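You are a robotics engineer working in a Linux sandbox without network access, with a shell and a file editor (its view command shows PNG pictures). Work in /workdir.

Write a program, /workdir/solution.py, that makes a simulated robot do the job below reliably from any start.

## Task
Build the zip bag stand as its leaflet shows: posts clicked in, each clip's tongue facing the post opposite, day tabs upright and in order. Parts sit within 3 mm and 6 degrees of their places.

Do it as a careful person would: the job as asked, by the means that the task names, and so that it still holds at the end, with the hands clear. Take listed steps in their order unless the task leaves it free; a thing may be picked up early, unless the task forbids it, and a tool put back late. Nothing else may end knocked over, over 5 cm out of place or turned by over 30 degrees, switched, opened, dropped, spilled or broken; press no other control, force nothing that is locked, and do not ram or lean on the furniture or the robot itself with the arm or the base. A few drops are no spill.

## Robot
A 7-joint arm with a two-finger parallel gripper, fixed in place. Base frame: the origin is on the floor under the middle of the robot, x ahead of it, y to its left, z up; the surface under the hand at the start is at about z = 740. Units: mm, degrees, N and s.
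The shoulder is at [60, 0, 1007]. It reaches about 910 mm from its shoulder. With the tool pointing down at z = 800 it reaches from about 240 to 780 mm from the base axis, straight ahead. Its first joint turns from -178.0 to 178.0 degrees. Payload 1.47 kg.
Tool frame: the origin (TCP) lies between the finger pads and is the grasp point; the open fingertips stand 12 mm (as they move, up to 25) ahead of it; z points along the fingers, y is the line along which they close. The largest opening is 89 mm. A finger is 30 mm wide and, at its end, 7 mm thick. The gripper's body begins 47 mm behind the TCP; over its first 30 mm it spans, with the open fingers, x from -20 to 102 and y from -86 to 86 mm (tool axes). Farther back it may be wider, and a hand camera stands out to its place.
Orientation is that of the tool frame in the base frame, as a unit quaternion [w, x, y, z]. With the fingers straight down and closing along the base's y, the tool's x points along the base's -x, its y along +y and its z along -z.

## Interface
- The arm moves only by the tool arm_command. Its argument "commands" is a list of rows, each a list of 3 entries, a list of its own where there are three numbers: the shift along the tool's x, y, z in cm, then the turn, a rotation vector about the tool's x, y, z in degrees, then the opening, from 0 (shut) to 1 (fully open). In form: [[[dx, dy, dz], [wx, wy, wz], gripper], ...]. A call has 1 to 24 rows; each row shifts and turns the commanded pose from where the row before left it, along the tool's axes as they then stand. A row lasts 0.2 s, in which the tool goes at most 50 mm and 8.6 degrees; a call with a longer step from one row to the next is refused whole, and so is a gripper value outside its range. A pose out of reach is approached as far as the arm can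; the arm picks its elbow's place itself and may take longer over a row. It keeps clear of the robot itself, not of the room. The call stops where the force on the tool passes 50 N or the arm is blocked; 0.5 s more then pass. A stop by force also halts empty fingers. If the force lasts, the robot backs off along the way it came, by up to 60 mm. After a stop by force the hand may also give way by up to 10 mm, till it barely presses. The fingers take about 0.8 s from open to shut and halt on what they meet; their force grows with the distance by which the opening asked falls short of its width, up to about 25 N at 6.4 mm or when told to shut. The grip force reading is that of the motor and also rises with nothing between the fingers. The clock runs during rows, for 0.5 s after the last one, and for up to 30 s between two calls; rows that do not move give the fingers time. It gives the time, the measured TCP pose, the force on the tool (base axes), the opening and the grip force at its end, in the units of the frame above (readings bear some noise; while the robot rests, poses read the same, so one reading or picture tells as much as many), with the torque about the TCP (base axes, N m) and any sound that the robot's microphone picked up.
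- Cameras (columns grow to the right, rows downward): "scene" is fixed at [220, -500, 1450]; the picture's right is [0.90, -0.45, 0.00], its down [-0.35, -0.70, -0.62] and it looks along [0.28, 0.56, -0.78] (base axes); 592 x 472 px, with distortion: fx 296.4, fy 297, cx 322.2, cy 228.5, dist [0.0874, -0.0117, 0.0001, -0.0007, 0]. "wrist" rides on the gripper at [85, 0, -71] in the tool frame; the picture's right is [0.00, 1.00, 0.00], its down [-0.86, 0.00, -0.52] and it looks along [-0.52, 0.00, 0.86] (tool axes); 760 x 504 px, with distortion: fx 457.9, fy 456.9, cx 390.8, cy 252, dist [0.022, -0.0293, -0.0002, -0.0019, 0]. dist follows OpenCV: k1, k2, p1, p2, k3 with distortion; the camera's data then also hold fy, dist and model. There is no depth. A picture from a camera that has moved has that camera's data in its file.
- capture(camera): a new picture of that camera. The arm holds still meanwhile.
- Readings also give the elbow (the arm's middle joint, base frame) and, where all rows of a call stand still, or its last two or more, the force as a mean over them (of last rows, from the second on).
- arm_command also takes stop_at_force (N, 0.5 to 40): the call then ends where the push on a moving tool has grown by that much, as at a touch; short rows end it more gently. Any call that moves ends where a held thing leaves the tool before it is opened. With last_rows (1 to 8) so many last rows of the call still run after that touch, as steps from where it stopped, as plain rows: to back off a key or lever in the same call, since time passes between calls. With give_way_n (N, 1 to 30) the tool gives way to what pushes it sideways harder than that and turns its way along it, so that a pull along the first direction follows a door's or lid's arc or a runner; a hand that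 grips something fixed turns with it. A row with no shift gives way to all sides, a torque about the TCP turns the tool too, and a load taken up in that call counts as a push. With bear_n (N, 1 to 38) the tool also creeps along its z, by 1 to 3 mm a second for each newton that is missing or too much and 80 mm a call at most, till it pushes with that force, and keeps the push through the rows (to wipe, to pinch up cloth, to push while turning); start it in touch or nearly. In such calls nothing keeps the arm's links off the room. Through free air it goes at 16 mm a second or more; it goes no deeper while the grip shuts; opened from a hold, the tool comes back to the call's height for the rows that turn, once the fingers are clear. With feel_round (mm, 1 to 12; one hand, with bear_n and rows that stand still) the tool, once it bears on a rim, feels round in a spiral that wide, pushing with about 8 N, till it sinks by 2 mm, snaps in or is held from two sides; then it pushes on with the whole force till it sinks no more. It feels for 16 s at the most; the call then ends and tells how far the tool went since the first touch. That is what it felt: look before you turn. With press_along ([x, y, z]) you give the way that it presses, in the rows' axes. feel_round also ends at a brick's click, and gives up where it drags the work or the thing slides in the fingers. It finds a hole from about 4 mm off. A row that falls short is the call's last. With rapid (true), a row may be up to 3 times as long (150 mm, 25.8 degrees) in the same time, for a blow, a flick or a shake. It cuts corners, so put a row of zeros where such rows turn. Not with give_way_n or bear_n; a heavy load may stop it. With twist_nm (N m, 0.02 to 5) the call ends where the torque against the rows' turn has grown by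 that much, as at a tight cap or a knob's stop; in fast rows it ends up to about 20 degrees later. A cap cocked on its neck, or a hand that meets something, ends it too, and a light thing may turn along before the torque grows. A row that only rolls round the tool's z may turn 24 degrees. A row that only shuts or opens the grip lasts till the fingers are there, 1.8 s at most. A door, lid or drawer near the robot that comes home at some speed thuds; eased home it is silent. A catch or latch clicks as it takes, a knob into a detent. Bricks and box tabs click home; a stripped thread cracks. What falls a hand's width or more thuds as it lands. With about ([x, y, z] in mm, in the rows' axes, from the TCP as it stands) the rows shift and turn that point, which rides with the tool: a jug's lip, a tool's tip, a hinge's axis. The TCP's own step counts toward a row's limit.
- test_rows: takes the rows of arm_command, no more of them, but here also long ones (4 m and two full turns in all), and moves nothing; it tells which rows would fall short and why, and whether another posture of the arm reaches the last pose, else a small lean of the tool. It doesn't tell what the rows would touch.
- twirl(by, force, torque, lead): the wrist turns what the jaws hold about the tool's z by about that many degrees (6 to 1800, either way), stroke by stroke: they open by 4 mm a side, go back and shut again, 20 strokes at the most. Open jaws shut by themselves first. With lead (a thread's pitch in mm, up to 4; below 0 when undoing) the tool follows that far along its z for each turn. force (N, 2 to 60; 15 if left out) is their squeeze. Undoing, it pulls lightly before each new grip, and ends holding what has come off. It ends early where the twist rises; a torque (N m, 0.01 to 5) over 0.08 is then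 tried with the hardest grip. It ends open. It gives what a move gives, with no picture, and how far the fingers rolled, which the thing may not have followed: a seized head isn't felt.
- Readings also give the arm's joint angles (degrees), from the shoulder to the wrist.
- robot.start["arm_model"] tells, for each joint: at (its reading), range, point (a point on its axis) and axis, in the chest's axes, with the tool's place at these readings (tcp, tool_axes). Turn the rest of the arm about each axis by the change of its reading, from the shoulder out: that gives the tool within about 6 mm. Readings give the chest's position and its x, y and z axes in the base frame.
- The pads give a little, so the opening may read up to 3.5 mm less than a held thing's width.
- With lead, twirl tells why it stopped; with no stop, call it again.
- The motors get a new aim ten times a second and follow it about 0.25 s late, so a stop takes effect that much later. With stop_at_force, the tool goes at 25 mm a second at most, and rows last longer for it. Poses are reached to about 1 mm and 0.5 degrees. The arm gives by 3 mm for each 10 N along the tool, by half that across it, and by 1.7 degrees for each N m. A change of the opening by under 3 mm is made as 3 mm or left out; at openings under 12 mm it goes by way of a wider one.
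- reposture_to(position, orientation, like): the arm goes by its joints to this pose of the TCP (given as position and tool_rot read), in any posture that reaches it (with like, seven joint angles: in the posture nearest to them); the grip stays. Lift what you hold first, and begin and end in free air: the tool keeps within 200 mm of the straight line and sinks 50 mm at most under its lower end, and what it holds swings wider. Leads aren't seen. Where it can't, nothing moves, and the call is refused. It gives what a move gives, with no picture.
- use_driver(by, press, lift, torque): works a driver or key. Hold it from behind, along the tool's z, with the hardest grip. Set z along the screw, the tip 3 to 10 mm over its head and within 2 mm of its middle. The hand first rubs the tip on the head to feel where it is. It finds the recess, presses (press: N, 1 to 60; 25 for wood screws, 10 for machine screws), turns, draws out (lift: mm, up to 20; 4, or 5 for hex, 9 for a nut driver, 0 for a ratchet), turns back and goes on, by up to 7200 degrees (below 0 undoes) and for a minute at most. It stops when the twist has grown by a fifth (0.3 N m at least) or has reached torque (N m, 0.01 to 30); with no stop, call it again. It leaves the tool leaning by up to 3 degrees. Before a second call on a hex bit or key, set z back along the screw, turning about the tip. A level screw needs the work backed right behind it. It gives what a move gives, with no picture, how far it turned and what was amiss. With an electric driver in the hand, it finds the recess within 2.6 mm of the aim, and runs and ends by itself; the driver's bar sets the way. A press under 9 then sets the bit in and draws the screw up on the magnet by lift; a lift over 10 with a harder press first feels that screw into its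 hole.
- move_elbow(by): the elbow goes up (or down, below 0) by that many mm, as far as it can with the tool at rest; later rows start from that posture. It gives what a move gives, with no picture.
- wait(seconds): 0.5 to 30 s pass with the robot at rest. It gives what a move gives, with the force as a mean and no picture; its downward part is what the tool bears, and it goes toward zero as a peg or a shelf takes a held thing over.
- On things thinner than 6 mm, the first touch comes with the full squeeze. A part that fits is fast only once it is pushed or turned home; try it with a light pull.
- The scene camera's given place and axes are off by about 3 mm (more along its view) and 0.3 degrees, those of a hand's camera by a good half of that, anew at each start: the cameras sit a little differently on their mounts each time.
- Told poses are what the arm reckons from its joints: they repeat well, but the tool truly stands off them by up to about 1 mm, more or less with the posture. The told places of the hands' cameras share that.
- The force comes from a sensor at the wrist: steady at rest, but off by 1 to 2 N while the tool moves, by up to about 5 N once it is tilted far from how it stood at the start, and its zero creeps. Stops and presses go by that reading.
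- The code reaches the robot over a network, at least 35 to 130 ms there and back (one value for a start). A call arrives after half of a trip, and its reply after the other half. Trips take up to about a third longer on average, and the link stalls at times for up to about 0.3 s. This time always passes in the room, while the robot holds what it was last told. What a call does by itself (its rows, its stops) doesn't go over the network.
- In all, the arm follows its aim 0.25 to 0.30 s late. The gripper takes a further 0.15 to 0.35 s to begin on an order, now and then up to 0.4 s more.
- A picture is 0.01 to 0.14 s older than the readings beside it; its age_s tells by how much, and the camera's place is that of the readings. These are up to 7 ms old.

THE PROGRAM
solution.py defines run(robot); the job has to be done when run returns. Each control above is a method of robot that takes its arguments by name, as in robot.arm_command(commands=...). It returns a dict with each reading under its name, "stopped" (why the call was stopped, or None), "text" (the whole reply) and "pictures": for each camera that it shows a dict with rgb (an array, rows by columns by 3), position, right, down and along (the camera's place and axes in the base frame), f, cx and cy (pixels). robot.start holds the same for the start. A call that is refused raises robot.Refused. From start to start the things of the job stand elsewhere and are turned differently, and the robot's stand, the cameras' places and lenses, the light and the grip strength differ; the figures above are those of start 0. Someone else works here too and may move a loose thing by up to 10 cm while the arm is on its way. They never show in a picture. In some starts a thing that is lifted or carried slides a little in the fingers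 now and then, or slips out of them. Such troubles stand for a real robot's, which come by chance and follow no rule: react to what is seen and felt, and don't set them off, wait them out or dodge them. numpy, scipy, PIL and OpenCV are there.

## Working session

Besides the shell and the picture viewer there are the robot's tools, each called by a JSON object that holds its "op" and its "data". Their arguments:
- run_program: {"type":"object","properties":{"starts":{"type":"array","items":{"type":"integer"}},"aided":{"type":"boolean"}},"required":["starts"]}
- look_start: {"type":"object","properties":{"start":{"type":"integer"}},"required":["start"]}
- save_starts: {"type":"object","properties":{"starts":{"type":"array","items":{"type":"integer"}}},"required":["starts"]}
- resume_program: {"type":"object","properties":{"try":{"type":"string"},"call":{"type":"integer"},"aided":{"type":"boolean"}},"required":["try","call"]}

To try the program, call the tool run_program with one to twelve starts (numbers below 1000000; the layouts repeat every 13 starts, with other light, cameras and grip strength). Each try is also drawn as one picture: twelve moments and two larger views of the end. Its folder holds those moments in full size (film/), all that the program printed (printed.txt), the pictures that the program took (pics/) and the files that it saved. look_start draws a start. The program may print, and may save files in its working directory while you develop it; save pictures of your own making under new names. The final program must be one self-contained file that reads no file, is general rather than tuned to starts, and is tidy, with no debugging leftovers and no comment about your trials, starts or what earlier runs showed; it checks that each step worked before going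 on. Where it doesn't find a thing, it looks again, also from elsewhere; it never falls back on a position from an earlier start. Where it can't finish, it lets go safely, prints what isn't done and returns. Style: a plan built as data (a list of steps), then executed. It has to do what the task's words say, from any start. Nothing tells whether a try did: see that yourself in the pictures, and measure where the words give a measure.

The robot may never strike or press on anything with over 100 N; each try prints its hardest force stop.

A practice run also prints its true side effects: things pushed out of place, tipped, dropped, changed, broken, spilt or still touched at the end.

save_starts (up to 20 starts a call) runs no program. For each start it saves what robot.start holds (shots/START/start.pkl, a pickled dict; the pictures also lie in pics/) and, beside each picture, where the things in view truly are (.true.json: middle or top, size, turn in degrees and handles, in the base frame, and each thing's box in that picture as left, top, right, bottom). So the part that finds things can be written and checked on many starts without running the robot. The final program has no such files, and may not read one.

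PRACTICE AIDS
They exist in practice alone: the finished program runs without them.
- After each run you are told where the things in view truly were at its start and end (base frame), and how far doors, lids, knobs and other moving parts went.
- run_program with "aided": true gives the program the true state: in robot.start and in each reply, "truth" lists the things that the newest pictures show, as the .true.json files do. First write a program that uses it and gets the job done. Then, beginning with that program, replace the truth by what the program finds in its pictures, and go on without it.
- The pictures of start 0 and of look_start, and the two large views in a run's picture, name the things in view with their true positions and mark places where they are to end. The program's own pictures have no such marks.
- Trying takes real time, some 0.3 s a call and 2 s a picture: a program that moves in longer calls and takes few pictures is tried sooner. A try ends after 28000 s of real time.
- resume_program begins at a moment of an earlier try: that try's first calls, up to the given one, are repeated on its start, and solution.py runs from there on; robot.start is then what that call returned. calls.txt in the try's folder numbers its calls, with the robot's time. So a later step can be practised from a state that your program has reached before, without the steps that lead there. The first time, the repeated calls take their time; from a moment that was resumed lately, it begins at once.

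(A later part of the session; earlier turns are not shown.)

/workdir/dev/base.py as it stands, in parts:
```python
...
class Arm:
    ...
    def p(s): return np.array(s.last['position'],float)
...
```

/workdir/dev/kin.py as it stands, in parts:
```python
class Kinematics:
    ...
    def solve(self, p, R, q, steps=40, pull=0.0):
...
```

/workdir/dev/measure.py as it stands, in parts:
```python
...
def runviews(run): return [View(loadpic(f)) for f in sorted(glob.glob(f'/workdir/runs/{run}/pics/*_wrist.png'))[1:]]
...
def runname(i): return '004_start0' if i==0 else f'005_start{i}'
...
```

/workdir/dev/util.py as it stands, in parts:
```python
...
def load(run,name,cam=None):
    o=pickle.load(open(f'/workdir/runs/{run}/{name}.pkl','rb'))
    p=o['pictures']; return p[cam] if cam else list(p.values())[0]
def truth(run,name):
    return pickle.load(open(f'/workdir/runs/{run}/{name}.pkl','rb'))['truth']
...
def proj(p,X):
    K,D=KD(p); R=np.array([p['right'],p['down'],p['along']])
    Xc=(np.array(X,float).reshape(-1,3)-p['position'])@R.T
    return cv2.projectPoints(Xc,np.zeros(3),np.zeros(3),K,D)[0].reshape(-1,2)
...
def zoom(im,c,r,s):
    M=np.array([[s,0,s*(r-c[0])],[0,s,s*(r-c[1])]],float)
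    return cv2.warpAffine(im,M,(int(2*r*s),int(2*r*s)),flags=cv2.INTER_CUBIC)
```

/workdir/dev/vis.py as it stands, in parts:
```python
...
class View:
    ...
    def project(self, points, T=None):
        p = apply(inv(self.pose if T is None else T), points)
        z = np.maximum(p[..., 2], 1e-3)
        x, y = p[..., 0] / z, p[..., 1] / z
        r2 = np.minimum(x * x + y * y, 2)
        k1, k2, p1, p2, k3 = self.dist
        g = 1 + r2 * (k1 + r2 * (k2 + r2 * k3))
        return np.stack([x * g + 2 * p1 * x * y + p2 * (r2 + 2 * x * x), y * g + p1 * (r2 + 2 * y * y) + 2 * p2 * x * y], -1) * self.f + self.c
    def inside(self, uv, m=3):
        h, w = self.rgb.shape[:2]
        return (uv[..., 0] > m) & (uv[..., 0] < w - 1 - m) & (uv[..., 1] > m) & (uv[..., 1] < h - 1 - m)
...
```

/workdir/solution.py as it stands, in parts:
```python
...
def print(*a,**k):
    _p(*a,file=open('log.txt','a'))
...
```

```bash
mkdir -p /workdir/src && cd /workdir && cat > src/10_geometry.py <<'EOF'
"""Builds the zip bag stand as its leaflet shows.

The hand camera surveys the table. The kit's parts are found by fitting their shapes to the
pictures' edges, and all else becomes a cloud of obstacle points. Each step of PLAN is then
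done by picking a part, seating it under force guard and checking it in a new picture.
Lengths are in mm, angles in degrees, forces in N, and poses are 4 x 4 matrices.
"""
import itertools
from collections import namedtuple

import cv2
import numpy as np
from scipy import ndimage
from scipy.spatial import cKDTree
from scipy.spatial.transform import Rotation

TABLE = 740.0
X, Y, Z = np.eye(3)
SAME = np.eye(4)
inverse = np.linalg.inv


# ---------------------------------------------------------------- geometry

def unit(vectors):
    return vectors / np.maximum(np.linalg.norm(vectors, axis=-1, keepdims=True), 1e-9)


def dot(a, b):
    return (a * b).sum(-1)


def frame(position=(0, 0, 0), axes=np.eye(3)):
    position = np.asarray(position, float)
    pose = np.zeros(np.broadcast_shapes(position.shape[:-1], axes.shape[:-2]) + (4, 4))
    pose[..., :3, :3], pose[..., :3, 3], pose[..., 3, 3] = axes, position, 1
    return pose


def rotation(axis, degrees):
    cross = np.cross(np.eye(3), unit(np.asarray(axis, float))[..., None, :])
    angle = np.radians(degrees)[..., None, None]
    return np.eye(3) + np.sin(angle) * cross + (1 - np.cos(angle)) * (cross @ cross)


def spin(axis, degrees):
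    return frame(axes=rotation(axis, degrees))


def raised(pose, height):
    return frame(np.multiply.outer(height, Z)) @ pose


def twist(motion):
    """The pose reached by a shift (first three numbers) and a rotation vector (last three)."""
    return frame(motion[..., :3], rotation(motion[..., 3:], np.linalg.norm(motion[..., 3:], axis=-1)))


def moved(pose, motion, axes=np.eye(3)):
    """The pose shifted along the given axes and turned about them at its own origin."""
    pivot = frame(pose[:3, 3], axes)
    return pivot @ twist(motion) @ inverse(pivot) @ pose


def turned(pose, vectors):
    return vectors @ np.swapaxes(pose[..., :3, :3], -1, -2)


def placed(pose, points):
    return turned(pose, points) + pose[..., None, :3, 3]


def apart(a, b):
    """The distance and the angle between poses."""
    cosine = ((a[..., :3, :3] * b[..., :3, :3]).sum((-1, -2)) - 1) / 2
    return np.linalg.norm(a[..., :3, 3] - b[..., :3, 3], axis=-1), np.degrees(np.arccos(np.clip(cosine, -1, 1)))


def grid(*axes):
    return np.array(list(itertools.product(*axes)), float)


def spaced(low, high, step):
    """The middles of equal pieces of a span, each about one step long."""
    count = max(1, round((high - low) / step))
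    return low + (np.arange(count) + 0.5) * (high - low) / count


# ---------------------------------------------------------------- shapes

FACES = np.array([[0, 1, 3, 2], [4, 6, 7, 5], [0, 4, 5, 1], [2, 3, 7, 6], [0, 2, 6, 4], [1, 5, 7, 3]])
NO_SOLIDS = np.zeros((0, 8, 3))


def block(x, y, z, at=(0, 0, 0), foot=None):
    """A box's corners. A span is a width or (low, high); foot is its width in x at the bottom."""
    corners = grid(*[(-span / 2, span / 2) if np.isscalar(span) else span for span in (x, y, z)])
    if foot:
        corners[::2, 0] = np.sign(corners[::2, 0]) * foot / 2
    return corners + at


def planes(solids):
    """The outward normals and the offsets of the blocks' faces."""
    faces = solids[:, FACES]
    normals = unit(np.cross(faces[:, :, 2] - faces[:, :, 0], faces[:, :, 3] - faces[:, :, 1]))
    return normals, dot(normals, faces[:, :, 0])


def outside(points, solids):
    """How far points lie outside the nearest block; below zero they are inside."""
    normals, offsets = planes(solids)
    heights = points.reshape(-1, 3) @ normals.reshape(-1, 3).T - offsets.ravel()
    return heights.reshape(points.shape[:-1] + offsets.shape).max(-1).min(-1, initial=1e3)


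def hidden(eye, points, solids):
    """Which points the blocks hide from the eye."""
    normals, offsets = planes(solids)
    rate = ((points - eye) @ normals.reshape(-1, 3).T).reshape((len(points),) + offsets.shape) + 1e-9
    along = (offsets - 0.1 - normals @ eye) / rate
    enter, leave = np.where(rate < 0, along, 0).max(-1), np.where(rate > 0, along, 1).min(-1)
    return (enter < leave).any(-1)


def surface(solids, step):
    """Points spread over the blocks' outer faces, and their normals."""
    points, normals = [], []
    for face, normal in zip(solids[:, FACES].reshape(-1, 4, 3), planes(solids)[0].reshape(-1, 3)):
        u, v = grid(*[np.linspace(0, 1, 2 + int(np.linalg.norm(face[k] - face[0]) / step)) for k in (1, 3)]).T
        points.append(np.stack([(1 - u) * (1 - v), u * (1 - v), u * v, (1 - u) * v], 1) @ face)
        normals.append(np.tile(normal, (len(u), 1)))
    points, normals = np.vstack(points), np.vstack(normals)
    free = outside(points + 0.2 * normals, solids) > 0
    return points[free], normals[free]


class Shape:
    """A thing made of blocks, with its edges and colours as the camera should find them.

    holes are cut out of the solids, and the faces inside the dark blocks are darker than the rest.
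    twins are the turns that leave the thing as it is, doubles those that leave it nearly so.
    rests are the turns in which it can lie on a level top; widths are its grip widths by axis.
    """

    def __init__(self, name, tint, solids, holes=NO_SOLIDS, dark=NO_SOLIDS, twins=(), doubles=(), rests=(), widths=None):
        self.name, self.tint, self.widths = name, tint, widths
        self.solids, self.holes, self.dark = np.array(solids), np.array(holes), np.array(dark)
        self.twins, self.doubles = np.array([SAME, *twins]), np.array([SAME, *doubles])
        self.corners = self.solids.reshape(-1, 3)
        self.radius = np.linalg.norm(self.corners, axis=1).max()
        self.rests = [raised(rest, -placed(rest, self.corners)[:, 2].min()) for rest in rests or [SAME]]
        self.skin = surface(self.solids, 3)[0]
        self.trace_edges()
        points, normals = surface(self.solids, max(3, self.radius / 25))
        inner = cKDTree(self.edges).query(points)[0] > 1.9
        self.patches, self.patch_normals = points[inner], normals[inner]
        self.patch_dark = outside(self.patches, np.vstack([self.holes, self.dark])) < 0.1

    def filled(self, points):
        return (outside(points, self.solids) < 0) & (outside(points, self.holes) > 0)

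    def trace_edges(self):
        """Samples the outer creases, the rims of holes and the borders of dark blocks."""
        samples = []
        blocks = np.vstack([self.solids, self.holes])
        for index, (corners, normals) in enumerate(zip(blocks, planes(blocks)[0])):
            for a, b in itertools.combinations(range(6), 2):
                if a // 2 != b // 2:
                    start, end = corners[np.intersect1d(FACES[a], FACES[b])]
                    length = np.linalg.norm(end - start)
                    samples += [(start + s * unit(end - start), unit(end - start), normals[a], normals[b],
                                 np.full(3, index >= len(self.solids)))
                                for s in spaced(0, length, max(3, length / 20, self.radius / 40))]
        points, tangents, first, second, rim = np.array(samples).transpose(1, 0, 2)
        around = points[:, None] + 0.2 * grid((-1, 1), (-1, 1)) @ np.stack([first, second], 1)
        filled = self.filled(around)
        count, dark = filled.sum(1), (filled & (outside(around, self.dark) < 0)).sum(1)
        border = (count == 2) & (dark == 1) & (outside(around[:, 0], self.dark) < 0)
        keep = (count == 1) | border
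        self.edges, self.tangents = points[keep], tangents[keep]
        self.sides, self.marked = np.stack([first, second], 1)[keep], (border | (rim[:, 0] > 0))[keep]


HALF_TURN = spin(Z, 180)
COLUMNS = (-115, 0, 115)
FAR, NEAR, FRONT = 60, -36, -68
SOCKETS, SLOTS = grid(COLUMNS, (FAR, NEAR), [0]), grid(COLUMNS, [FRONT], [0])
RINGS, RACK_SOCKETS, HOLDER_SLOTS = grid(COLUMNS, [0], [0]), grid((-29, 29), (-52, 0, 52), [0]), grid([0], (-38, 0, 38), [0])
MOUNTS = [block(31.8, 21.8, (18, 38), at) for at in SOCKETS] + [block(53.4, 11.8, (18, 30), at) for at in SLOTS]
POST_FOOT = block(22, 12, (-65, -45))

BASE = Shape("base", "wood", [block(340, 160, (0, 18))] + MOUNTS, dark=MOUNTS, doubles=[HALF_TURN])
RACK = Shape("post rack", "grey", [block(100, 136, (0, 8))] + [block(30, 20, (8, 30), at) for at in RACK_SOCKETS],
             holes=[block(24, 14, (8, 30), at) for at in RACK_SOCKETS], twins=[HALF_TURN])
HOLDER = Shape("tab holder", "grey", [block(64, 104, (0, 6))] + [block(53, 11, (6, 20), at) for at in HOLDER_SLOTS],
               twins=[HALF_TURN])
POST = Shape("post", "white", [POST_FOOT, block(22, 12, (-45, 65)), block(30, 18, (-15, -9))], dark=[POST_FOOT],
             twins=[HALF_TURN], doubles=[spin(Y, 180)], rests=[spin(X, 92.3), SAME, spin(Y, 93.1)], widths={0: 22, 1: 12})
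RAIL = Shape("rail", "grey", [block(33.6, 23.6, 14, at) for at in RINGS] + [block(81.4, 14, 14, (x, 0, 0)) for x in (-57.5, 57.5)],
             holes=[block(24.6, 14.6, 14, at) for at in RINGS], twins=[HALF_TURN, spin(X, 180), spin(Y, 180)],
             rests=[SAME, spin(X, 90)], widths={1: 14, 2: 14})
CLIP = Shape("clip", "green", [block(28.7, 26.6, (9.5, 13.5)), block(28.7, (-5.4, 13.3), (-13.5, 9.5)),
                               block(28, (-13.3, -8.4), (-11.5, 9.5), foot=16.5)],
             holes=[block(23.5, 13.5, (-13.5, 9.5), (0, 3.95, 0))],
             doubles=[frame(axes=axes) for axes in Rotation.create_group("O").as_matrix() if np.trace(axes) < 2.9],
             rests=[SAME, spin(X, 180), spin(X, 90), spin(X, -90), spin(Y, 90), spin(Y, -90)], widths={0: 28.7, 1: 26.6})
MON, TUE, WED = (
    Shape(f"{day} tab", tint, [block(45, 4, 46)], dark=[block(30, 4, (2, 16))], twins=[HALF_TURN],
          doubles=[spin(Y, angle) for angle in (90, 180, 270)], rests=[SAME, spin(X, -90)], widths={0: 45, 1: 4})
    for day, tint in (("MON", "yellow"), ("TUE", "red"), ("WED", "blue")))
EOF
python3 - <<'EOF'
import sys,glob,json,pickle; sys.path.insert(0,'/workdir/dev')
from measure import *
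for i in range(13):
    s=pickle.load(open(f'/workdir/shots/{i}/start.pkl','rb')); p=s['pictures']['wrist']
    print(i,s['position'],p['model'],np.round(p['dist'],3),p['rgb'].shape,round(p['f']),s['chest position'],s['joint angles'][0])
print(p['right'],p['position'])
ims=[]
for i in (0,3,8):
    V=runviews(runname(i)); t=[t for t in json.load(open(f'/workdir/runs/{runname(i)}/truth.json')) if 'blue day' in t['name']][0]
    c=np.array(t['centre'])
    sc=[( (v.pose[0,3]-c[0])/np.linalg.norm(v.pose[:3,3]-c),k) for k,v in enumerate(V) if v.inside(v.project(c[None]),30)[0]]
    for _,k in sorted(sc)[-2:]+sorted(sc)[:1]:
        ims.append(zoom(V[k].rgb[...,::-1].copy(),V[k].project(c[None])[0],70,3))
cv2.imwrite('/workdir/tmp/a.png',grid(ims,3))
EOF
```

```text
0 [458.3, 64.0, 1019.7] radial [ 0.022 -0.029 -0.    -0.002  0.   ] (504, 760, 3) 458 [-0.1, -0.0, 1007.0] 91.9
1 [412.6, 165.1, 987.0] radial [ 0.022 -0.029 -0.    -0.002  0.   ] (504, 760, 3) 458 [0.1, 0.1, 1007.0] 72.9
2 [429.0, 4.8, 1016.6] radial [ 0.022 -0.029 -0.    -0.002  0.   ] (504, 760, 3) 458 [-0.1, 0.0, 1007.0] 78.9
3 [460.5, -51.9, 1002.9] radial [ 0.022 -0.029 -0.    -0.002  0.   ] (504, 760, 3) 458 [-0.0, -0.2, 1006.9] -95.1
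4 [449.5, 109.8, 1003.5] radial [ 0.022 -0.029 -0.    -0.002  0.   ] (504, 760, 3) 458 [-0.1, 0.0, 1007.0] 95.6
5 [467.5, 93.6, 1030.0] radial [ 0.022 -0.029 -0.    -0.002  0.   ] (504, 760, 3) 458 [-0.1, -0.0, 1006.9] 92.5
6 [452.0, 284.2, 983.8] radial [ 0.022 -0.029 -0.    -0.002  0.   ] (504, 760, 3) 458 [0.1, -0.3, 1006.9] 26.1
7 [462.5, -178.3, 1040.2] radial [ 0.022 -0.029 -0.    -0.002  0.   ] (504, 760, 3) 458 [0.1, -0.1, 1006.8] -55.9
8 [439.3, 25.9, 1060.0] radial [ 0.022 -0.029 -0.    -0.002  0.   ] (504, 760, 3) 458 [-0.0, -0.2, 1007.1] 81.2
9 [460.6, 38.9, 992.0] radial [ 0.022 -0.029 -0.    -0.002  0.   ] (504, 760, 3) 458 [0.0, -0.2, 1006.9] 88.9
10 [436.1, -299.2, 1017.4] radial [ 0.022 -0.029 -0.    -0.002  0.   ] (504, 760, 3) 458 [0.1, -0.0, 1007.0] -34.9
11 [380.2, -91.6, 1079.1] radial [ 0.022 -0.029 -0.    -0.002  0.   ] (504, 760, 3) 458 [0.0, -0.0, 1007.1] -90.8
12 [480.5, -233.1, 1003.8] radial [ 0.022 -0.029 -0.    -0.002  0.   ] (504, 760, 3) 458 [-0.0, 0.0, 1007.0] -27.9
[-0.0012  1.     -0.0018] [ 395.7 -233.2 1074.4]
```

View /workdir/tmp/a.png

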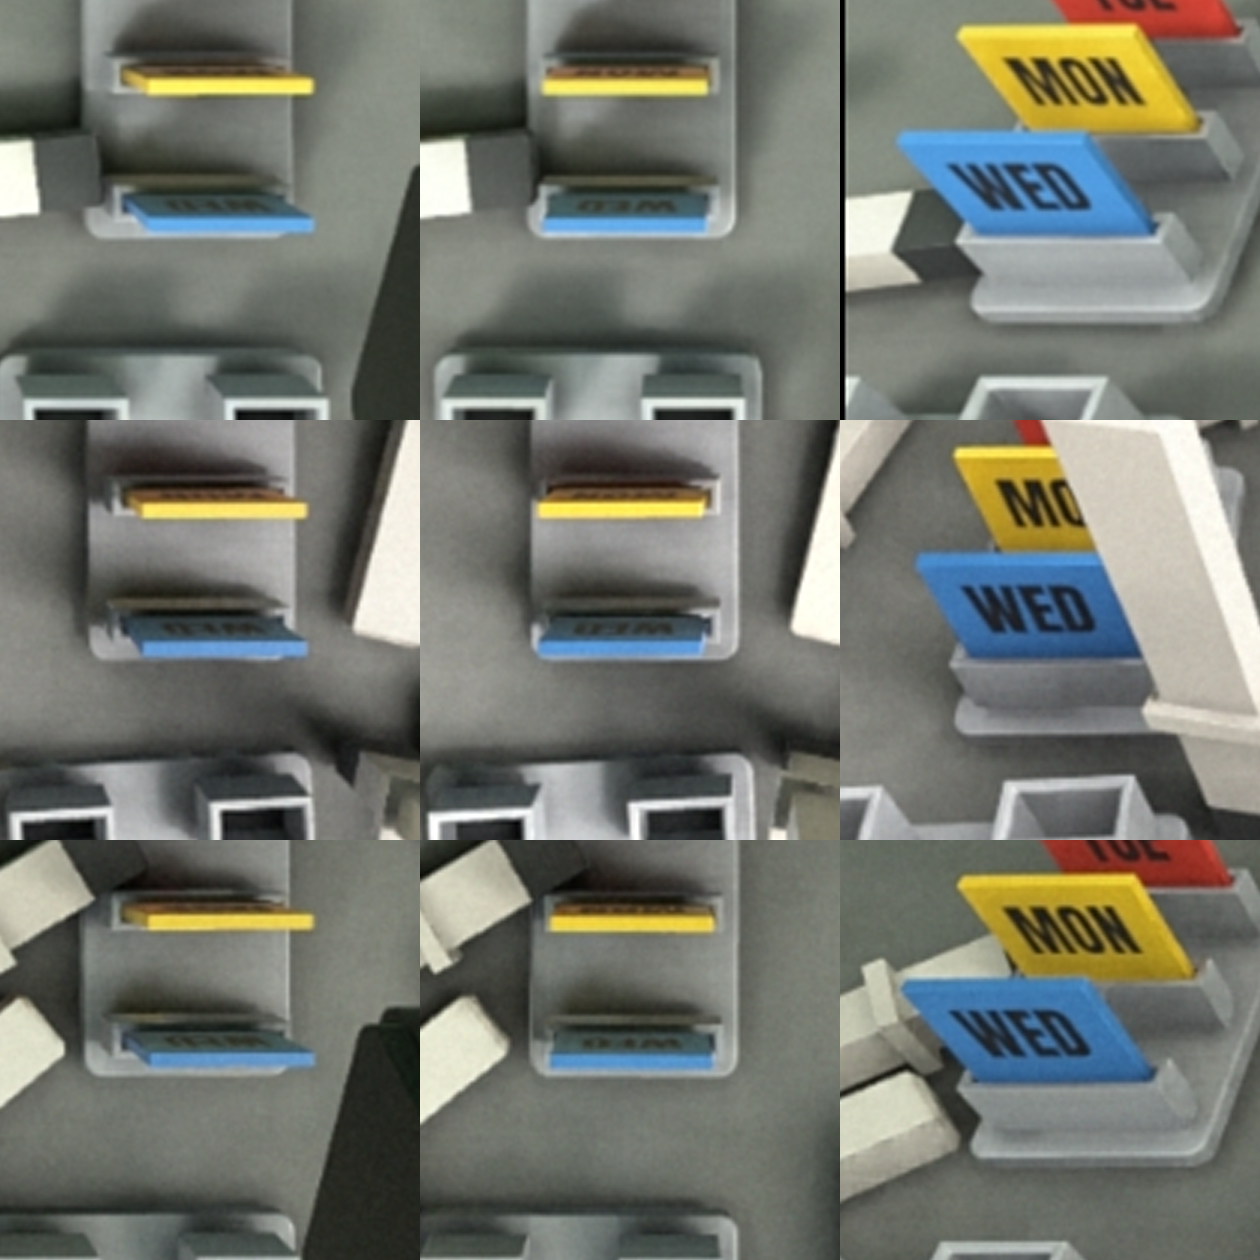

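```bash
cd /workdir && cat > src/20_hand.py <<'EOF'


# ---------------------------------------------------------------- the hand

WIDEST = 88.8
CAMERA = frame((85, 0, -71), np.array([[0, 1, 0], [-0.8566, 0, -0.5161], [-0.5161, 0, 0.8566]]).T)


def fingertip(width):
    """How far the fingertips stand ahead of the TCP at an opening."""
    return np.sqrt(55 ** 2 - (width / 2 - 9) ** 2) - 30


def fingers(width):
    """The fingers and their links as blocks in the tool frame."""
    sections = [(30, 0, 7, -18, 0), (30, 0, 12.3, -41, -18), (34, 1, 21, -55, -39), (34, 1, 36, -72, -52)]
    return np.array([block(across, sorted(side * (width / 2 + np.array([inner, outer]))), fingertip(width) + np.array([back, front]))
                     for across, inner, outer, back, front in sections for side in (-1, 1)])


def hand(width):
    """The fingers, the gripper's body, its plug, the wrist and the camera with its stalk."""
    body = [block(40, max(100, width + 76), (-100, -47)), block(76, 104, (-153, -77)), block((-70, -34), 56, (-140, -86)),
            block(90, 90, (-295, -150)), block((36, 106), 44, (-156, -126)), block((80, 112), 44, (-130, -88)),
            placed(CAMERA, block(92, 40, (-28, 0)))]
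    return np.vstack([fingers(width), body])


def balls(solids, largest=np.inf):
    """Spheres that fill the blocks: their centres and radii."""
    centres, radii = [], []
    for corners in solids:
        spans = corners[[4, 2, 1]] - corners[0]
        lengths = np.linalg.norm(spans, axis=1)
        radius = min(lengths.min() / 2, largest)
        steps = grid(*[np.linspace(radius, length - radius, 1 + int(np.ceil((length - 2.1 * radius) / (1.3 * radius))))
                       for length in lengths])
        centres.append(corners[0] + steps @ unit(spans))
        radii.append(np.full(len(steps), 1.12 * radius))
    return np.vstack(centres), np.concatenate(radii)
EOF
cat > src/30_vision.py <<'EOF'


# ---------------------------------------------------------------- vision

HUES = {"green": (132, 38), "yellow": (52, 17), "red": (3, 18), "blue": (212, 22), "wood": (36, 17)}
RESTING = np.array([20, 20, 3, 3, 3, 10])
UPRIGHT = np.array([20, 20, 1, 0.2, 0.2, 10])
Match = namedtuple("Match", "pose support")


def tinted(rgb, tint):
    """Which colours are of the given tint; white and grey stand for all that have no strong hue."""
    hsv = cv2.cvtColor(np.float32(rgb).reshape(-1, 1, 3), cv2.COLOR_RGB2HSV).reshape(rgb.shape)
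    if tint not in HUES:
        return hsv[..., 1] < 0.4
    hue, play = HUES[tint]
    return (np.abs((hsv[..., 0] - hue + 180) % 360 - 180) < play) & (hsv[..., 1] > 0.27)


def lookup(image, pixels, fill=0):
    """An image's values at a table of pixel positions."""
    return cv2.remap(image, np.float32(pixels), None, cv2.INTER_LINEAR, borderValue=(fill,) * 4)


class View:
    """A picture of the hand camera, freed of distortion."""

    def __init__(self, picture, width, mount=SAME):
        axes = Rotation.from_matrix(np.array([picture["right"], picture["down"], picture["along"]]).T).as_matrix()
        self.told = frame(picture["position"], axes)
        self.pose = self.told @ mount
        self.lens = np.array([[picture["f"], 0, picture["cx"]], [0, picture.get("fy", picture["f"]), picture["cy"]], [0, 0, 1]])
        self.size = picture["rgb"].shape[1::-1]
        maps = cv2.initUndistortRectifyMap(self.lens, np.float64(picture.get("dist", [0] * 5)), None, self.lens, self.size, cv2.CV_32FC1)
        self.rgb = cv2.GaussianBlur(cv2.remap(picture["rgb"], *maps, cv2.INTER_CUBIC, borderMode=cv2.BORDER_REPLICATE), (0, 0), 0.7)
        self.grain = np.median(np.linalg.norm(np.diff(np.float32(self.rgb[::4]), axis=1), axis=2))
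        self.fingers = placed(self.told @ inverse(CAMERA), fingers(width))
        self.clear = np.zeros(self.size[::-1], np.uint8)
        self.clear[5:-5, 5:-5] = 1
        for outline in self.project(self.fingers):
            hull = cv2.convexHull(np.int32(outline))
            cv2.polylines(cv2.fillConvexPoly(self.clear, hull, 0), [hull], True, 0, 30)
        self.edge_field = None

    @property
    def eye(self):
        return self.pose[:3, 3]

    @property
    def matrix(self):
        return self.lens @ inverse(self.pose)[:3]

    def project(self, points):
        pixels = (points - self.eye) @ self.pose[:3, :3] @ self.lens.T
        return pixels[..., :2] / np.maximum(pixels[..., 2:], 1)

    def rays(self, pixels):
        return np.c_[pixels, np.ones(len(pixels))] @ inverse(self.lens).T @ self.pose[:3, :3].T

    def frames(self, points, border=6):
        pixels = self.project(points)
        return ((pixels > border) & (pixels < np.subtract(self.size, border))).all(-1)

    def shows(self, points, solids):
        """Which points lie in the picture and behind neither the blocks nor the fingers."""
        shown = self.frames(points)
        shown[shown] = ~hidden(self.eye, points[shown], np.vstack([solids, self.fingers]))
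        return shown

    def edges(self):
        """The edge pixels, and for each the doubled heading of a level edge there, weighted by its strength."""
        slopes = np.stack([cv2.Sobel(self.rgb, cv2.CV_16S, *order) for order in ((1, 0), (0, 1))])
        floor = 8 * (1 + self.grain)
        rows, columns = np.nonzero(cv2.Canny(*slopes, floor, 1.6 * floor, L2gradient=True) & self.clear)
        slopes = np.float32(slopes[:, rows, columns])
        slopes = slopes[:, np.arange(len(rows)), np.linalg.norm(slopes, axis=0).argmax(1)].T
        pixels = np.c_[columns, rows]
        normals = np.c_[slopes, -dot(slopes, pixels)] @ self.lens @ self.pose[:3, :3].T
        doubled = 2 * np.arctan2(normals[:, 1], normals[:, 0])
        strength = np.minimum(1, np.linalg.norm(slopes, axis=1) / (2 * floor))
        return pixels, np.c_[np.cos(doubled), np.sin(doubled)] * strength[:, None]

    @property
    def field(self):
        """The edges' headings as a smooth image of bytes, with 128 for zero."""
        if self.edge_field is None:
            pixels, headings = self.edges()
            field = np.zeros(self.size[::-1] + (2,), np.float32)
            field[pixels[:, 1], pixels[:, 0]] = headings
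            field = 3.3 * cv2.GaussianBlur(field, (0, 0), 1.2)
            self.edge_field = np.uint8(128.5 + 127 * field / np.maximum(1, np.linalg.norm(field, axis=2, keepdims=True)))
        return self.edge_field

    def nearest_edges(self, pixels, tangents, reach):
        """For each pixel, the offset across its tangent to the best edge within reach, and that edge's weight."""
        steps = np.arange(-2 * round(reach) - 3, 2 * round(reach) + 4) / 2
        lines = pixels[:, None] + steps[:, None] * (tangents[:, None, ::-1] * [-1, 1])
        before, middle, after = (np.float32(lookup(self.rgb, lines + shift * tangents[:, None])) for shift in (-1.5, 0, 1.5))
        profile = (before + middle + after) / 3
        across = np.linalg.norm(profile[:, 2:] - profile[:, :-2], axis=2)
        left, here, right = across[:, :-2], across[:, 1:-1], across[:, 2:]
        floor = 1.5 + self.grain
        peaks = (here >= left) & (here > right) & (here > floor) & (np.linalg.norm(after - before, axis=2)[:, 2:-2] < 1.3 * here)
        merit = peaks * np.sqrt(np.minimum(here, 40)) * np.exp(-(steps[2:-2] / reach) ** 2)
        best = np.arange(len(pixels)), merit.argmax(1)
        nudge = (left - right)[best] / np.minimum((left - 2 * here + right)[best], -1e-6)
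        return steps[2:-2][best[1]] + np.clip(nudge, -1, 1) / 4, peaks[best] * np.minimum(1, here[best] / (4 * floor))

    def compare(self, points, tangents, reach):
        """The offsets in pixels from edge points to the picture's edges, their weights and their slopes in space."""
        matrix, pixels = self.matrix, self.project(points)
        depths = points @ matrix[2, :3] + matrix[2, 3]
        slopes = (matrix[:2, :3] - pixels[:, :, None] * matrix[2, :3]) / depths[:, None, None]
        along = unit(dot(slopes, tangents[:, None]))
        offsets, weights = self.nearest_edges(pixels, along, max(2, reach * self.lens[0, 0] / np.median(depths)))
        return offsets, weights, along[:, :1] * slopes[:, 1] - along[:, 1:] * slopes[:, 0]


def levers(slopes, points, pivot):
    """How the offsets change as the points are shifted along a pivot's axes and turned about them."""
    return np.hstack([slopes @ pivot[:3, :3], np.radians(np.cross(points - pivot[:3, 3], slopes)) @ pivot[:3, :3]])


def robust_step(slopes, offsets, weights, softness, so_far, spread):
    """The least-squares step that discounts stray offsets and keeps the whole change within its spread."""
    step = np.zeros(len(spread))
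    for _ in range(5):
        weighted = slopes.T * weights / (1 + ((offsets - slopes @ step) / softness) ** 2)
        step = np.linalg.solve(weighted @ slopes + np.diag(2.0 / spread ** 2), weighted @ offsets - 2 * so_far / spread ** 2)
    return step


def visible_edges(shape, pose, view, others):
    """The indices of the edge samples that a view shows, and which of them must stand out in it."""
    shown = np.nonzero(view.shows(placed(pose, shape.edges), np.vstack([placed(pose, shape.solids), others])))[0]
    eye = placed(inverse(pose), view.eye[None])
    facing = dot(shape.sides[shown], (eye - shape.edges[shown])[:, None]) > 0
    return shown, shape.marked[shown] | (facing[:, 0] != facing[:, 1])


def fit(shape, pose, views, others=NO_SOLIDS, spread=RESTING, axes=np.eye(3), reaches=(4, 2.5, 1.5, 1), remount=False):
    """Moves a pose till the shape's edges lie on the pictures' edges.

    spread is how far it is expected to shift along the axes and turn about them. The match's
    support is the share of the shape's outline that the pictures confirm. With remount, the
    camera's place on the hand is corrected in the views as well.
    """
    spread = np.r_[spread, [4, 4, 4, 0.5, 0.5, 0.5] if remount else []]
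    change, hits = np.zeros(len(spread)), []
    for stage, reach in enumerate(reaches):
        if stage % 2 == 0:
            seen = [(view, *visible_edges(shape, pose, view, others)) for view in views]
        rows = []
        for view, shown, outline in seen:
            if outline.sum() >= 6:
                points = placed(pose, shape.edges[shown])
                offsets, weights, slopes = view.compare(points, turned(pose, shape.tangents[shown]), reach)
                pixel = np.maximum(1, 0.5 * np.linalg.norm(slopes, axis=1))
                slopes = np.hstack([levers(slopes, points, frame(pose[:3, 3], axes)), -levers(slopes, points, view.pose)])
                rows.append((slopes[:, :len(spread)] / pixel[:, None], offsets / pixel, weights, outline))
        if not rows:
            return Match(pose, 0.0)
        slopes, offsets, weights, outline = (np.concatenate(column) for column in zip(*rows))
        step = robust_step(slopes, offsets, weights * np.where(outline, 1, 0.5), 0.45 * reach, change, spread)
        pose, change = moved(pose, step[:6], axes), change + step
        for view in views if remount else []:
            view.pose = view.pose @ twist(step[6:])
        hits = ((np.abs(offsets - slopes @ step) < 1) & (weights > 0))[outline]
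    return Match(pose, hits.sum() / (len(hits) + 2))


def colouring(shape, pose, views, others=NO_SOLIDS):
    """The share of the shape's plain faces that show its tint, and how bright its dark faces are beside them."""
    points, normals = placed(pose, shape.patches), turned(pose, shape.patch_normals)
    plain, dimness = [np.zeros(1)], []
    for view in views:
        shown = dot(normals, unit(view.eye - points)) > 0.3
        shown[shown] = view.shows(points[shown], np.vstack([placed(pose, shape.solids), others]))
        if shown.any():
            rgb, dark = lookup(view.rgb, view.project(points[shown])[None])[0], shape.patch_dark[shown]
            plain.append(tinted(rgb, shape.tint)[~dark])
            if dark.sum() > 2 and (~dark).sum() > 2:
                dimness.append(rgb[dark].max(1).mean() / (1 + np.median(rgb[~dark].max(1))))
    return np.concatenate(plain).mean(), np.median(dimness) if dimness else np.nan


class Sheet:
    """The views laid flat on a level plane and averaged, so that only edges at that height stay sharp."""

    def __init__(self, views, height, low, high, step=1.5):
        self.low, self.step = np.asarray(low, float), step
        size = np.int32((np.asarray(high) - low) / step) + 1
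        total = np.zeros((size[1], size[0], 6), np.float32)
        for view in views:
            reach = 0.85 * (view.eye[2] - height)
            first = np.clip(np.int32((view.eye[:2] - reach - low) / step), 0, size)
            last = np.clip(np.int32((view.eye[:2] + reach - low) / step), 0, size)
            if (last > first).all():
                corner = low + first * step
                warp = view.matrix @ [[step, 0, corner[0]], [0, step, corner[1]], [0, 0, height], [0, 0, 1]]
                field, rgb, clear = (cv2.warpPerspective(image, warp, tuple(map(int, last - first)), flags=cv2.INTER_LINEAR | cv2.WARP_INVERSE_MAP)
                                     for image in (view.field, view.rgb, view.clear))
                x, y = (np.float32(corner[k] + step * np.arange(last[k] - first[k]) - view.eye[k]) / reach for k in (0, 1))
                weight = clear * np.maximum(0, 1 - x ** 2 - y[:, None] ** 2, dtype=np.float32)
                total[first[1]:last[1], first[0]:last[0]] += np.dstack([np.float32(field) / 127 - 128 / 127, rgb, clear]) * weight[..., None]
        self.field, self.rgb = total[..., :2] / (total[..., 5:] + 0.05), total[..., 2:5] / (total[..., 5:] + 1e-6)

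    def at(self, image, points):
        cells = np.clip(np.int32((points[..., :2] - self.low) / self.step + 0.5), 0, np.subtract(image.shape[1::-1], 1))
        return image[cells[..., 1], cells[..., 0]]


def proposals(shape, rest, views, low, high, count):
    """Likely poses of a shape that lies somewhere in an area as in the rest pose, the best first."""
    points, tangents = placed(rest, shape.edges), turned(rest, shape.tangents)
    upper = (turned(rest, shape.sides)[..., 2].max(1) > 0.9) & (points[:, 2] > points[:, 2].max() - 6.5)
    points, tangents = points[upper], tangents[upper]
    headings = np.arctan2(tangents[:, 1], tangents[:, 0]) + np.pi / 2
    sheet = Sheet(views, np.median(points[:, 2]), low, high)
    field = cv2.GaussianBlur(sheet.field, (0, 0), 0.8)
    strength = np.linalg.norm(field, axis=2)
    patches = placed(rest, shape.patches)[(turned(rest, shape.patch_normals)[:, 2] > 0.9) & ~shape.patch_dark]
    patches = patches[np.linspace(0, len(patches) - 1, 9).astype(int)]
    coloured = tinted(sheet.rgb, shape.tint)
    rows, columns = np.nonzero((strength > 0.28) & (cv2.dilate(np.uint8(coloured), np.ones((15, 15))) > 0))
    spots = np.c_[sheet.low + np.c_[columns, rows] * sheet.step, np.zeros(len(rows))]
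    across = np.arctan2(field[rows, columns, 1], field[rows, columns, 0]) / 2
    poses = []
    for anchor, flip in itertools.product(np.linspace(0, len(points) - 1, 4).astype(int), (0, 180)):
        turn = spin(Z, np.degrees(across - headings[anchor]) + flip)
        poses.append(frame(spots) @ turn @ frame(-points[anchor] * [1, 1, 0]))
    poses = np.vstack(poses)
    poses = poses[sheet.at(coloured, placed(poses, patches)).mean(1) > 0.5]
    for samples, kept in ((12, 4000), (120, 4000)):
        some = np.linspace(0, len(points) - 1, samples).astype(int)
        doubled = 2 * (headings[some] + np.arctan2(poses[:, 1, 0], poses[:, 0, 0])[:, None])
        scores = dot(sheet.at(field, placed(poses, points[some])), np.stack([np.cos(doubled), np.sin(doubled)], -1)).mean(1)
        order = np.argsort(-scores)[:kept]
        poses = poses[order[scores[order] > 0.12]]
    poses, chosen = poses @ rest, []
    while len(poses) and len(chosen) < count:
        chosen.append(poses[0])
        poses = poses[apart(poses, poses[0])[0] > np.clip(shape.radius / 4, 12, 20)]
    return chosen


def edge_cloud(views):
    """The points in space at which several views agree on an edge."""
    found = []
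    for index, view in enumerate(views):
        others = sorted((other for other in views if np.linalg.norm(other.eye - view.eye) > 40),
                        key=lambda other: np.linalg.norm(other.eye - view.eye))[:9]
        pixels, headings = view.edges()
        some = np.random.default_rng(index).permutation(len(pixels))[:3000]
        rays, headings = view.rays(pixels[some]), np.float32(unit(headings[some]))
        steep = rays[:, 2] < -0.5
        rays, headings = rays[steep] / -rays[steep, 2:], headings[steep]
        if len(others) < 3 or not len(rays):
            continue
        nearness = np.linspace(1, 2.1, 130, dtype=np.float32) / np.float32(view.eye[2] - TABLE + 6)
        agreement, witnesses = np.zeros((2, len(rays), len(nearness)), np.float32)
        for other in others:
            start, way = np.float32(other.matrix @ np.r_[view.eye, 1]), np.float32(rays @ other.matrix[:, :3].T)
            u, v, w = (way[:, k, None] + start[k] * nearness for k in range(3))
            spots = np.dstack([u / w, v / w])
            field, clear = np.float32(lookup(other.field, spots, 128)) - 128, lookup(other.clear, spots)
            agreement += clear * np.clip((field[..., 0] * headings[:, :1] + field[..., 1] * headings[:, 1:]) / 100, 0, 1)
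            witnesses += clear
        score = agreement / (witnesses + 0.7)
        best = score.argmax(1)
        rival = np.where(np.abs(np.arange(len(nearness)) - best[:, None]) > 5, score, 0).max(1)
        sure = (score.max(1) > 0.62) & (score.max(1) - rival > 0.14)
        found.append(np.c_[view.eye + rays[sure] / nearness[best[sure], None], np.full(sure.sum(), index)])
    points = np.vstack(found + [np.zeros((0, 4))])
    distances, neighbours = cKDTree(points[:, :3]).query(points[:, :3], 8, distance_upper_bound=4)
    seconded = (np.isfinite(distances) & (np.r_[points[:, 3], 0][neighbours] != points[:, 3:])).sum(1) >= 2
    return points[seconded & (points[:, 2] > TABLE + 5), :3]
EOF
cat > dev/lib.py <<'EOF'
import sys,glob,json,pickle,time,os
os.environ.setdefault('OMP_NUM_THREADS','1'); os.environ.setdefault('OPENBLAS_NUM_THREADS','1')
sys.path.insert(0,'/workdir/dev')
for _f in sorted(glob.glob('/workdir/src/*.py')): exec(compile(open(_f).read(),_f,'exec'))
from util import grid as tile, zoom
np.set_printoptions(suppress=True,linewidth=170,precision=2)
BY={0:-150,1:-50,2:-250,3:-250,4:-150,5:-250,6:-150,7:-50,8:-150,9:-150,10:-150,11:-100,12:-100}
MOUNTS_=json.load(open('/workdir/dev/mounts.json'))
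def runname(i): return '004_start0' if i==0 else f'005_start{i}'
def loadpic(f):
    p=json.load(open(f[:-4]+'.json')); p['rgb']=cv2.imread(f)[...,::-1].copy(); return p
def runviews(i,cal=True):
    m=twist(np.array(MOUNTS_[str(i)])) if cal else SAME
    return [View(loadpic(f),88.8,m) for f in sorted(glob.glob(f'/workdir/runs/{runname(i)}/pics/*_wrist.png'))[1:]]
def truthof(i): return json.load(open(f'/workdir/runs/{runname(i)}/truth.json'))
def wire(im,view,solids,col=(0,0,255)):
    for c in solids:
        uv=view.project(c)
        for f in FACES: cv2.polylines(im,[np.int32(uv[f]*16)],True,col,1,cv2.LINE_AA,4)
    return im
def dots(im,view,shape,pose,others=NO_SOLIDS,col=(0,0,255)):
    s,o=visible_edges(shape,pose,view,others)
    for u,k in zip(view.project(placed(pose,shape.edges[s])),o): cv2.circle(im,tuple(np.int32(u*16)),12,col if k else (255,255,0),-1,cv2.LINE_AA,4)
    return im
def bgr(v): return v.rgb[...,::-1].copy()
def yawof(T): return np.degrees(np.arctan2(T[1,0],T[0,0]))
EOF
cat > dev/t1.py <<'EOF'
from lib import *
import util
for s in (BASE,RACK,HOLDER,POST,RAIL,CLIP,MON): print(s.name,len(s.edges),len(s.patches),s.patch_dark.sum(),len(s.skin),[r[2,3].round(1) for r in s.rests])
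print(len(balls(hand(40))[0]))
ims=[]
for n,w in (('open75',66.6),('open25',22.2)):
    v=View(util.load('003_start0',n),w,twist(np.array(MOUNTS_['0']))); im=bgr(v); ims.append(wire(im,v,v.fingers)); im[v.clear==0]+=30
for k in range(8):
    p=util.load('003_start0',f'grip{k}','scene'); 
    st=pickle.load(open('/workdir/runs/003_start0/gripstate.pkl','rb')) if os.path.exists('/workdir/runs/003_start0/gripstate.pkl') else None
    break
print(sorted(os.listdir('/workdir/runs/003_start0')))
cv2.imwrite('/workdir/tmp/a.png',tile(ims,2))
EOF
time python3 dev/t1.py; cat dev/e2.py
```

```text
base 536 2759 369 18141 [np.float64(0.0)]
post rack 700 3520 108 6062 [np.float64(0.0)]
tab holder 360 2085 0 2905 [np.float64(0.0)]
post 238 1136 160 1716 [np.float64(8.6), np.float64(65.0), np.float64(14.5)]
rail 504 520 48 2724 [np.float64(7.0), np.float64(11.8)]
clip 180 498 28 868 [np.float64(13.5), np.float64(13.5), np.float64(13.3), np.float64(13.3), np.float64(14.4), np.float64(14.4)]
MON tab 124 510 110 782 [np.float64(23.0), np.float64(2.0)]
132
['base0.pkl', 'base1.pkl', 'base2.pkl', 'base3.pkl', 'calls.txt', 'clip0.pkl', 'clip1.pkl', 'clip2.pkl', 'clip3.pkl', 'clip4.pkl', 'clip5.pkl', 'film', 'film.png', 'grip0.pkl', 'grip1.pkl', 'grip2.pkl', 'grip3.pkl', 'grip4.pkl', 'grip5.pkl', 'grip6.pkl', 'grip7.pkl', 'gripstate0.pkl', 'gripstate1.pkl', 'gripstate2.pkl', 'gripstate3.pkl', 'gripstate4.pkl', 'gripstate5.pkl', 'gripstate6.pkl', 'gripstate7.pkl', 'open0.pkl', 'open25.pkl', 'open50.pkl', 'open75.pkl', 'opens0.pkl', 'opens25.pkl', 'opens50.pkl', 'opens75.pkl', 'pics', 'post0.pkl', 'post1.pkl', 'post2.pkl', 'post3.pkl', 'printed.txt', 'rack0.pkl', 'rack1.pkl', 'room0.pkl', 'room1.pkl', 'room2.pkl', 'room3.pkl', 'room4.pkl', 'solution.py', 'tab0.pkl']
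def run(robot):
    a=Arm(robot)
    def V(name,*args):
        p,R=view(*args)
        if a.p[2]<950: a.go([a.p[0],a.p[1],960])
        if jump(a,[p[0],p[1],max(p[2],960)],R):
            if p[2]<960: a.go(p,R)
            a.snap(name)
    for i,yaw in enumerate([6,51,96,186,-84,-39]):
        V(f'clip{i}',[420,-298,753],165,yaw,32)
    for i,yaw in enumerate([-60,30,120,210]):
        V(f'post{i}',[438,-158,750],190,yaw,25)
    for i,yaw in enumerate([0,90,-90,180]):
        V(f'base{i}',[600,-120,760],300,yaw,20)
    V('rack0',[560,90,800],260,0,40)
    V('rack1',[560,90,800],260,60,40)
    V('tab0',[720,95,770],230,0,40)
    V('rail0',[740,-150,750],220,0,25)
    V('room0',[500,-650,900],500,-90,70)
    V('room1',[800,-650,900],550,-50,70)
    V('room2',[300,-650,900],500,-110,70)
    V('room3',[1000,100,900],600,10,70)
    V('room4',[700,400,800],500,50,50)
    # gripper in front of the scene camera
    for i,(yaw,pitch) in enumerate([(0,0),(45,0),(90,0),(135,0),(180,0),(-90,0),(-27,-40),(153,40)]):
        if jump(a,[360,-250,1100],down(yaw,pitch)):
            a.snap(f'grip{i}','scene'); pickle.dump(a.last,open(f'gripstate{i}.pkl','wb'))
    for g in (0.75,0.5,0.25,0):
        a.grip(g); a.snap(f'open{int(g*100)}'); a.snap(f'opens{int(g*100)}','scene')
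real	0m0.500s
user	0m0.418s
sys	0m0.064s
```

```bash
cd /workdir && cat > dev/t1.py <<'EOF'
from lib import *
import util
ims=[]
for n,w in (('open75',66.6),('open25',22.2)):
    v=View(util.load('003_start0',n),w,twist(np.array(MOUNTS_['0']))); im=bgr(v); ims.append(wire(im,v,v.fingers)); im[v.clear==0]+=30
cv2.imwrite('/workdir/tmp/a.png',tile(ims,2))
ims=[]
for k in range(8):
    p=util.load('003_start0',f'grip{k}','scene'); st=pickle.load(open(f'/workdir/runs/003_start0/gripstate{k}.pkl','rb'))
    w,x,y,z=st['tool_rot']; T=frame(st['position'],Rotation.from_quat([x,y,z,w]).as_matrix())
    c=util.proj(p,placed(T,np.array([[20,0,-110.]])))[0]; r=95;s=2.8
    im=zoom(np.uint8(255*(util.bgr(p)/255)**.6),c,r,s)
    for b in placed(T,hand(88.8)):
        uv=(util.proj(p,b)-c+r)*s
        for f in FACES: cv2.polylines(im,[np.int32(uv[f]*16)],True,(0,0,255),1,cv2.LINE_AA,4)
    ims.append(im)
cv2.imwrite('/workdir/tmp/b.png',tile(ims,4))
EOF
time python3 dev/t1.py
```

```text
real	0m0.590s
user	0m0.578s
sys	0m0.039s
```

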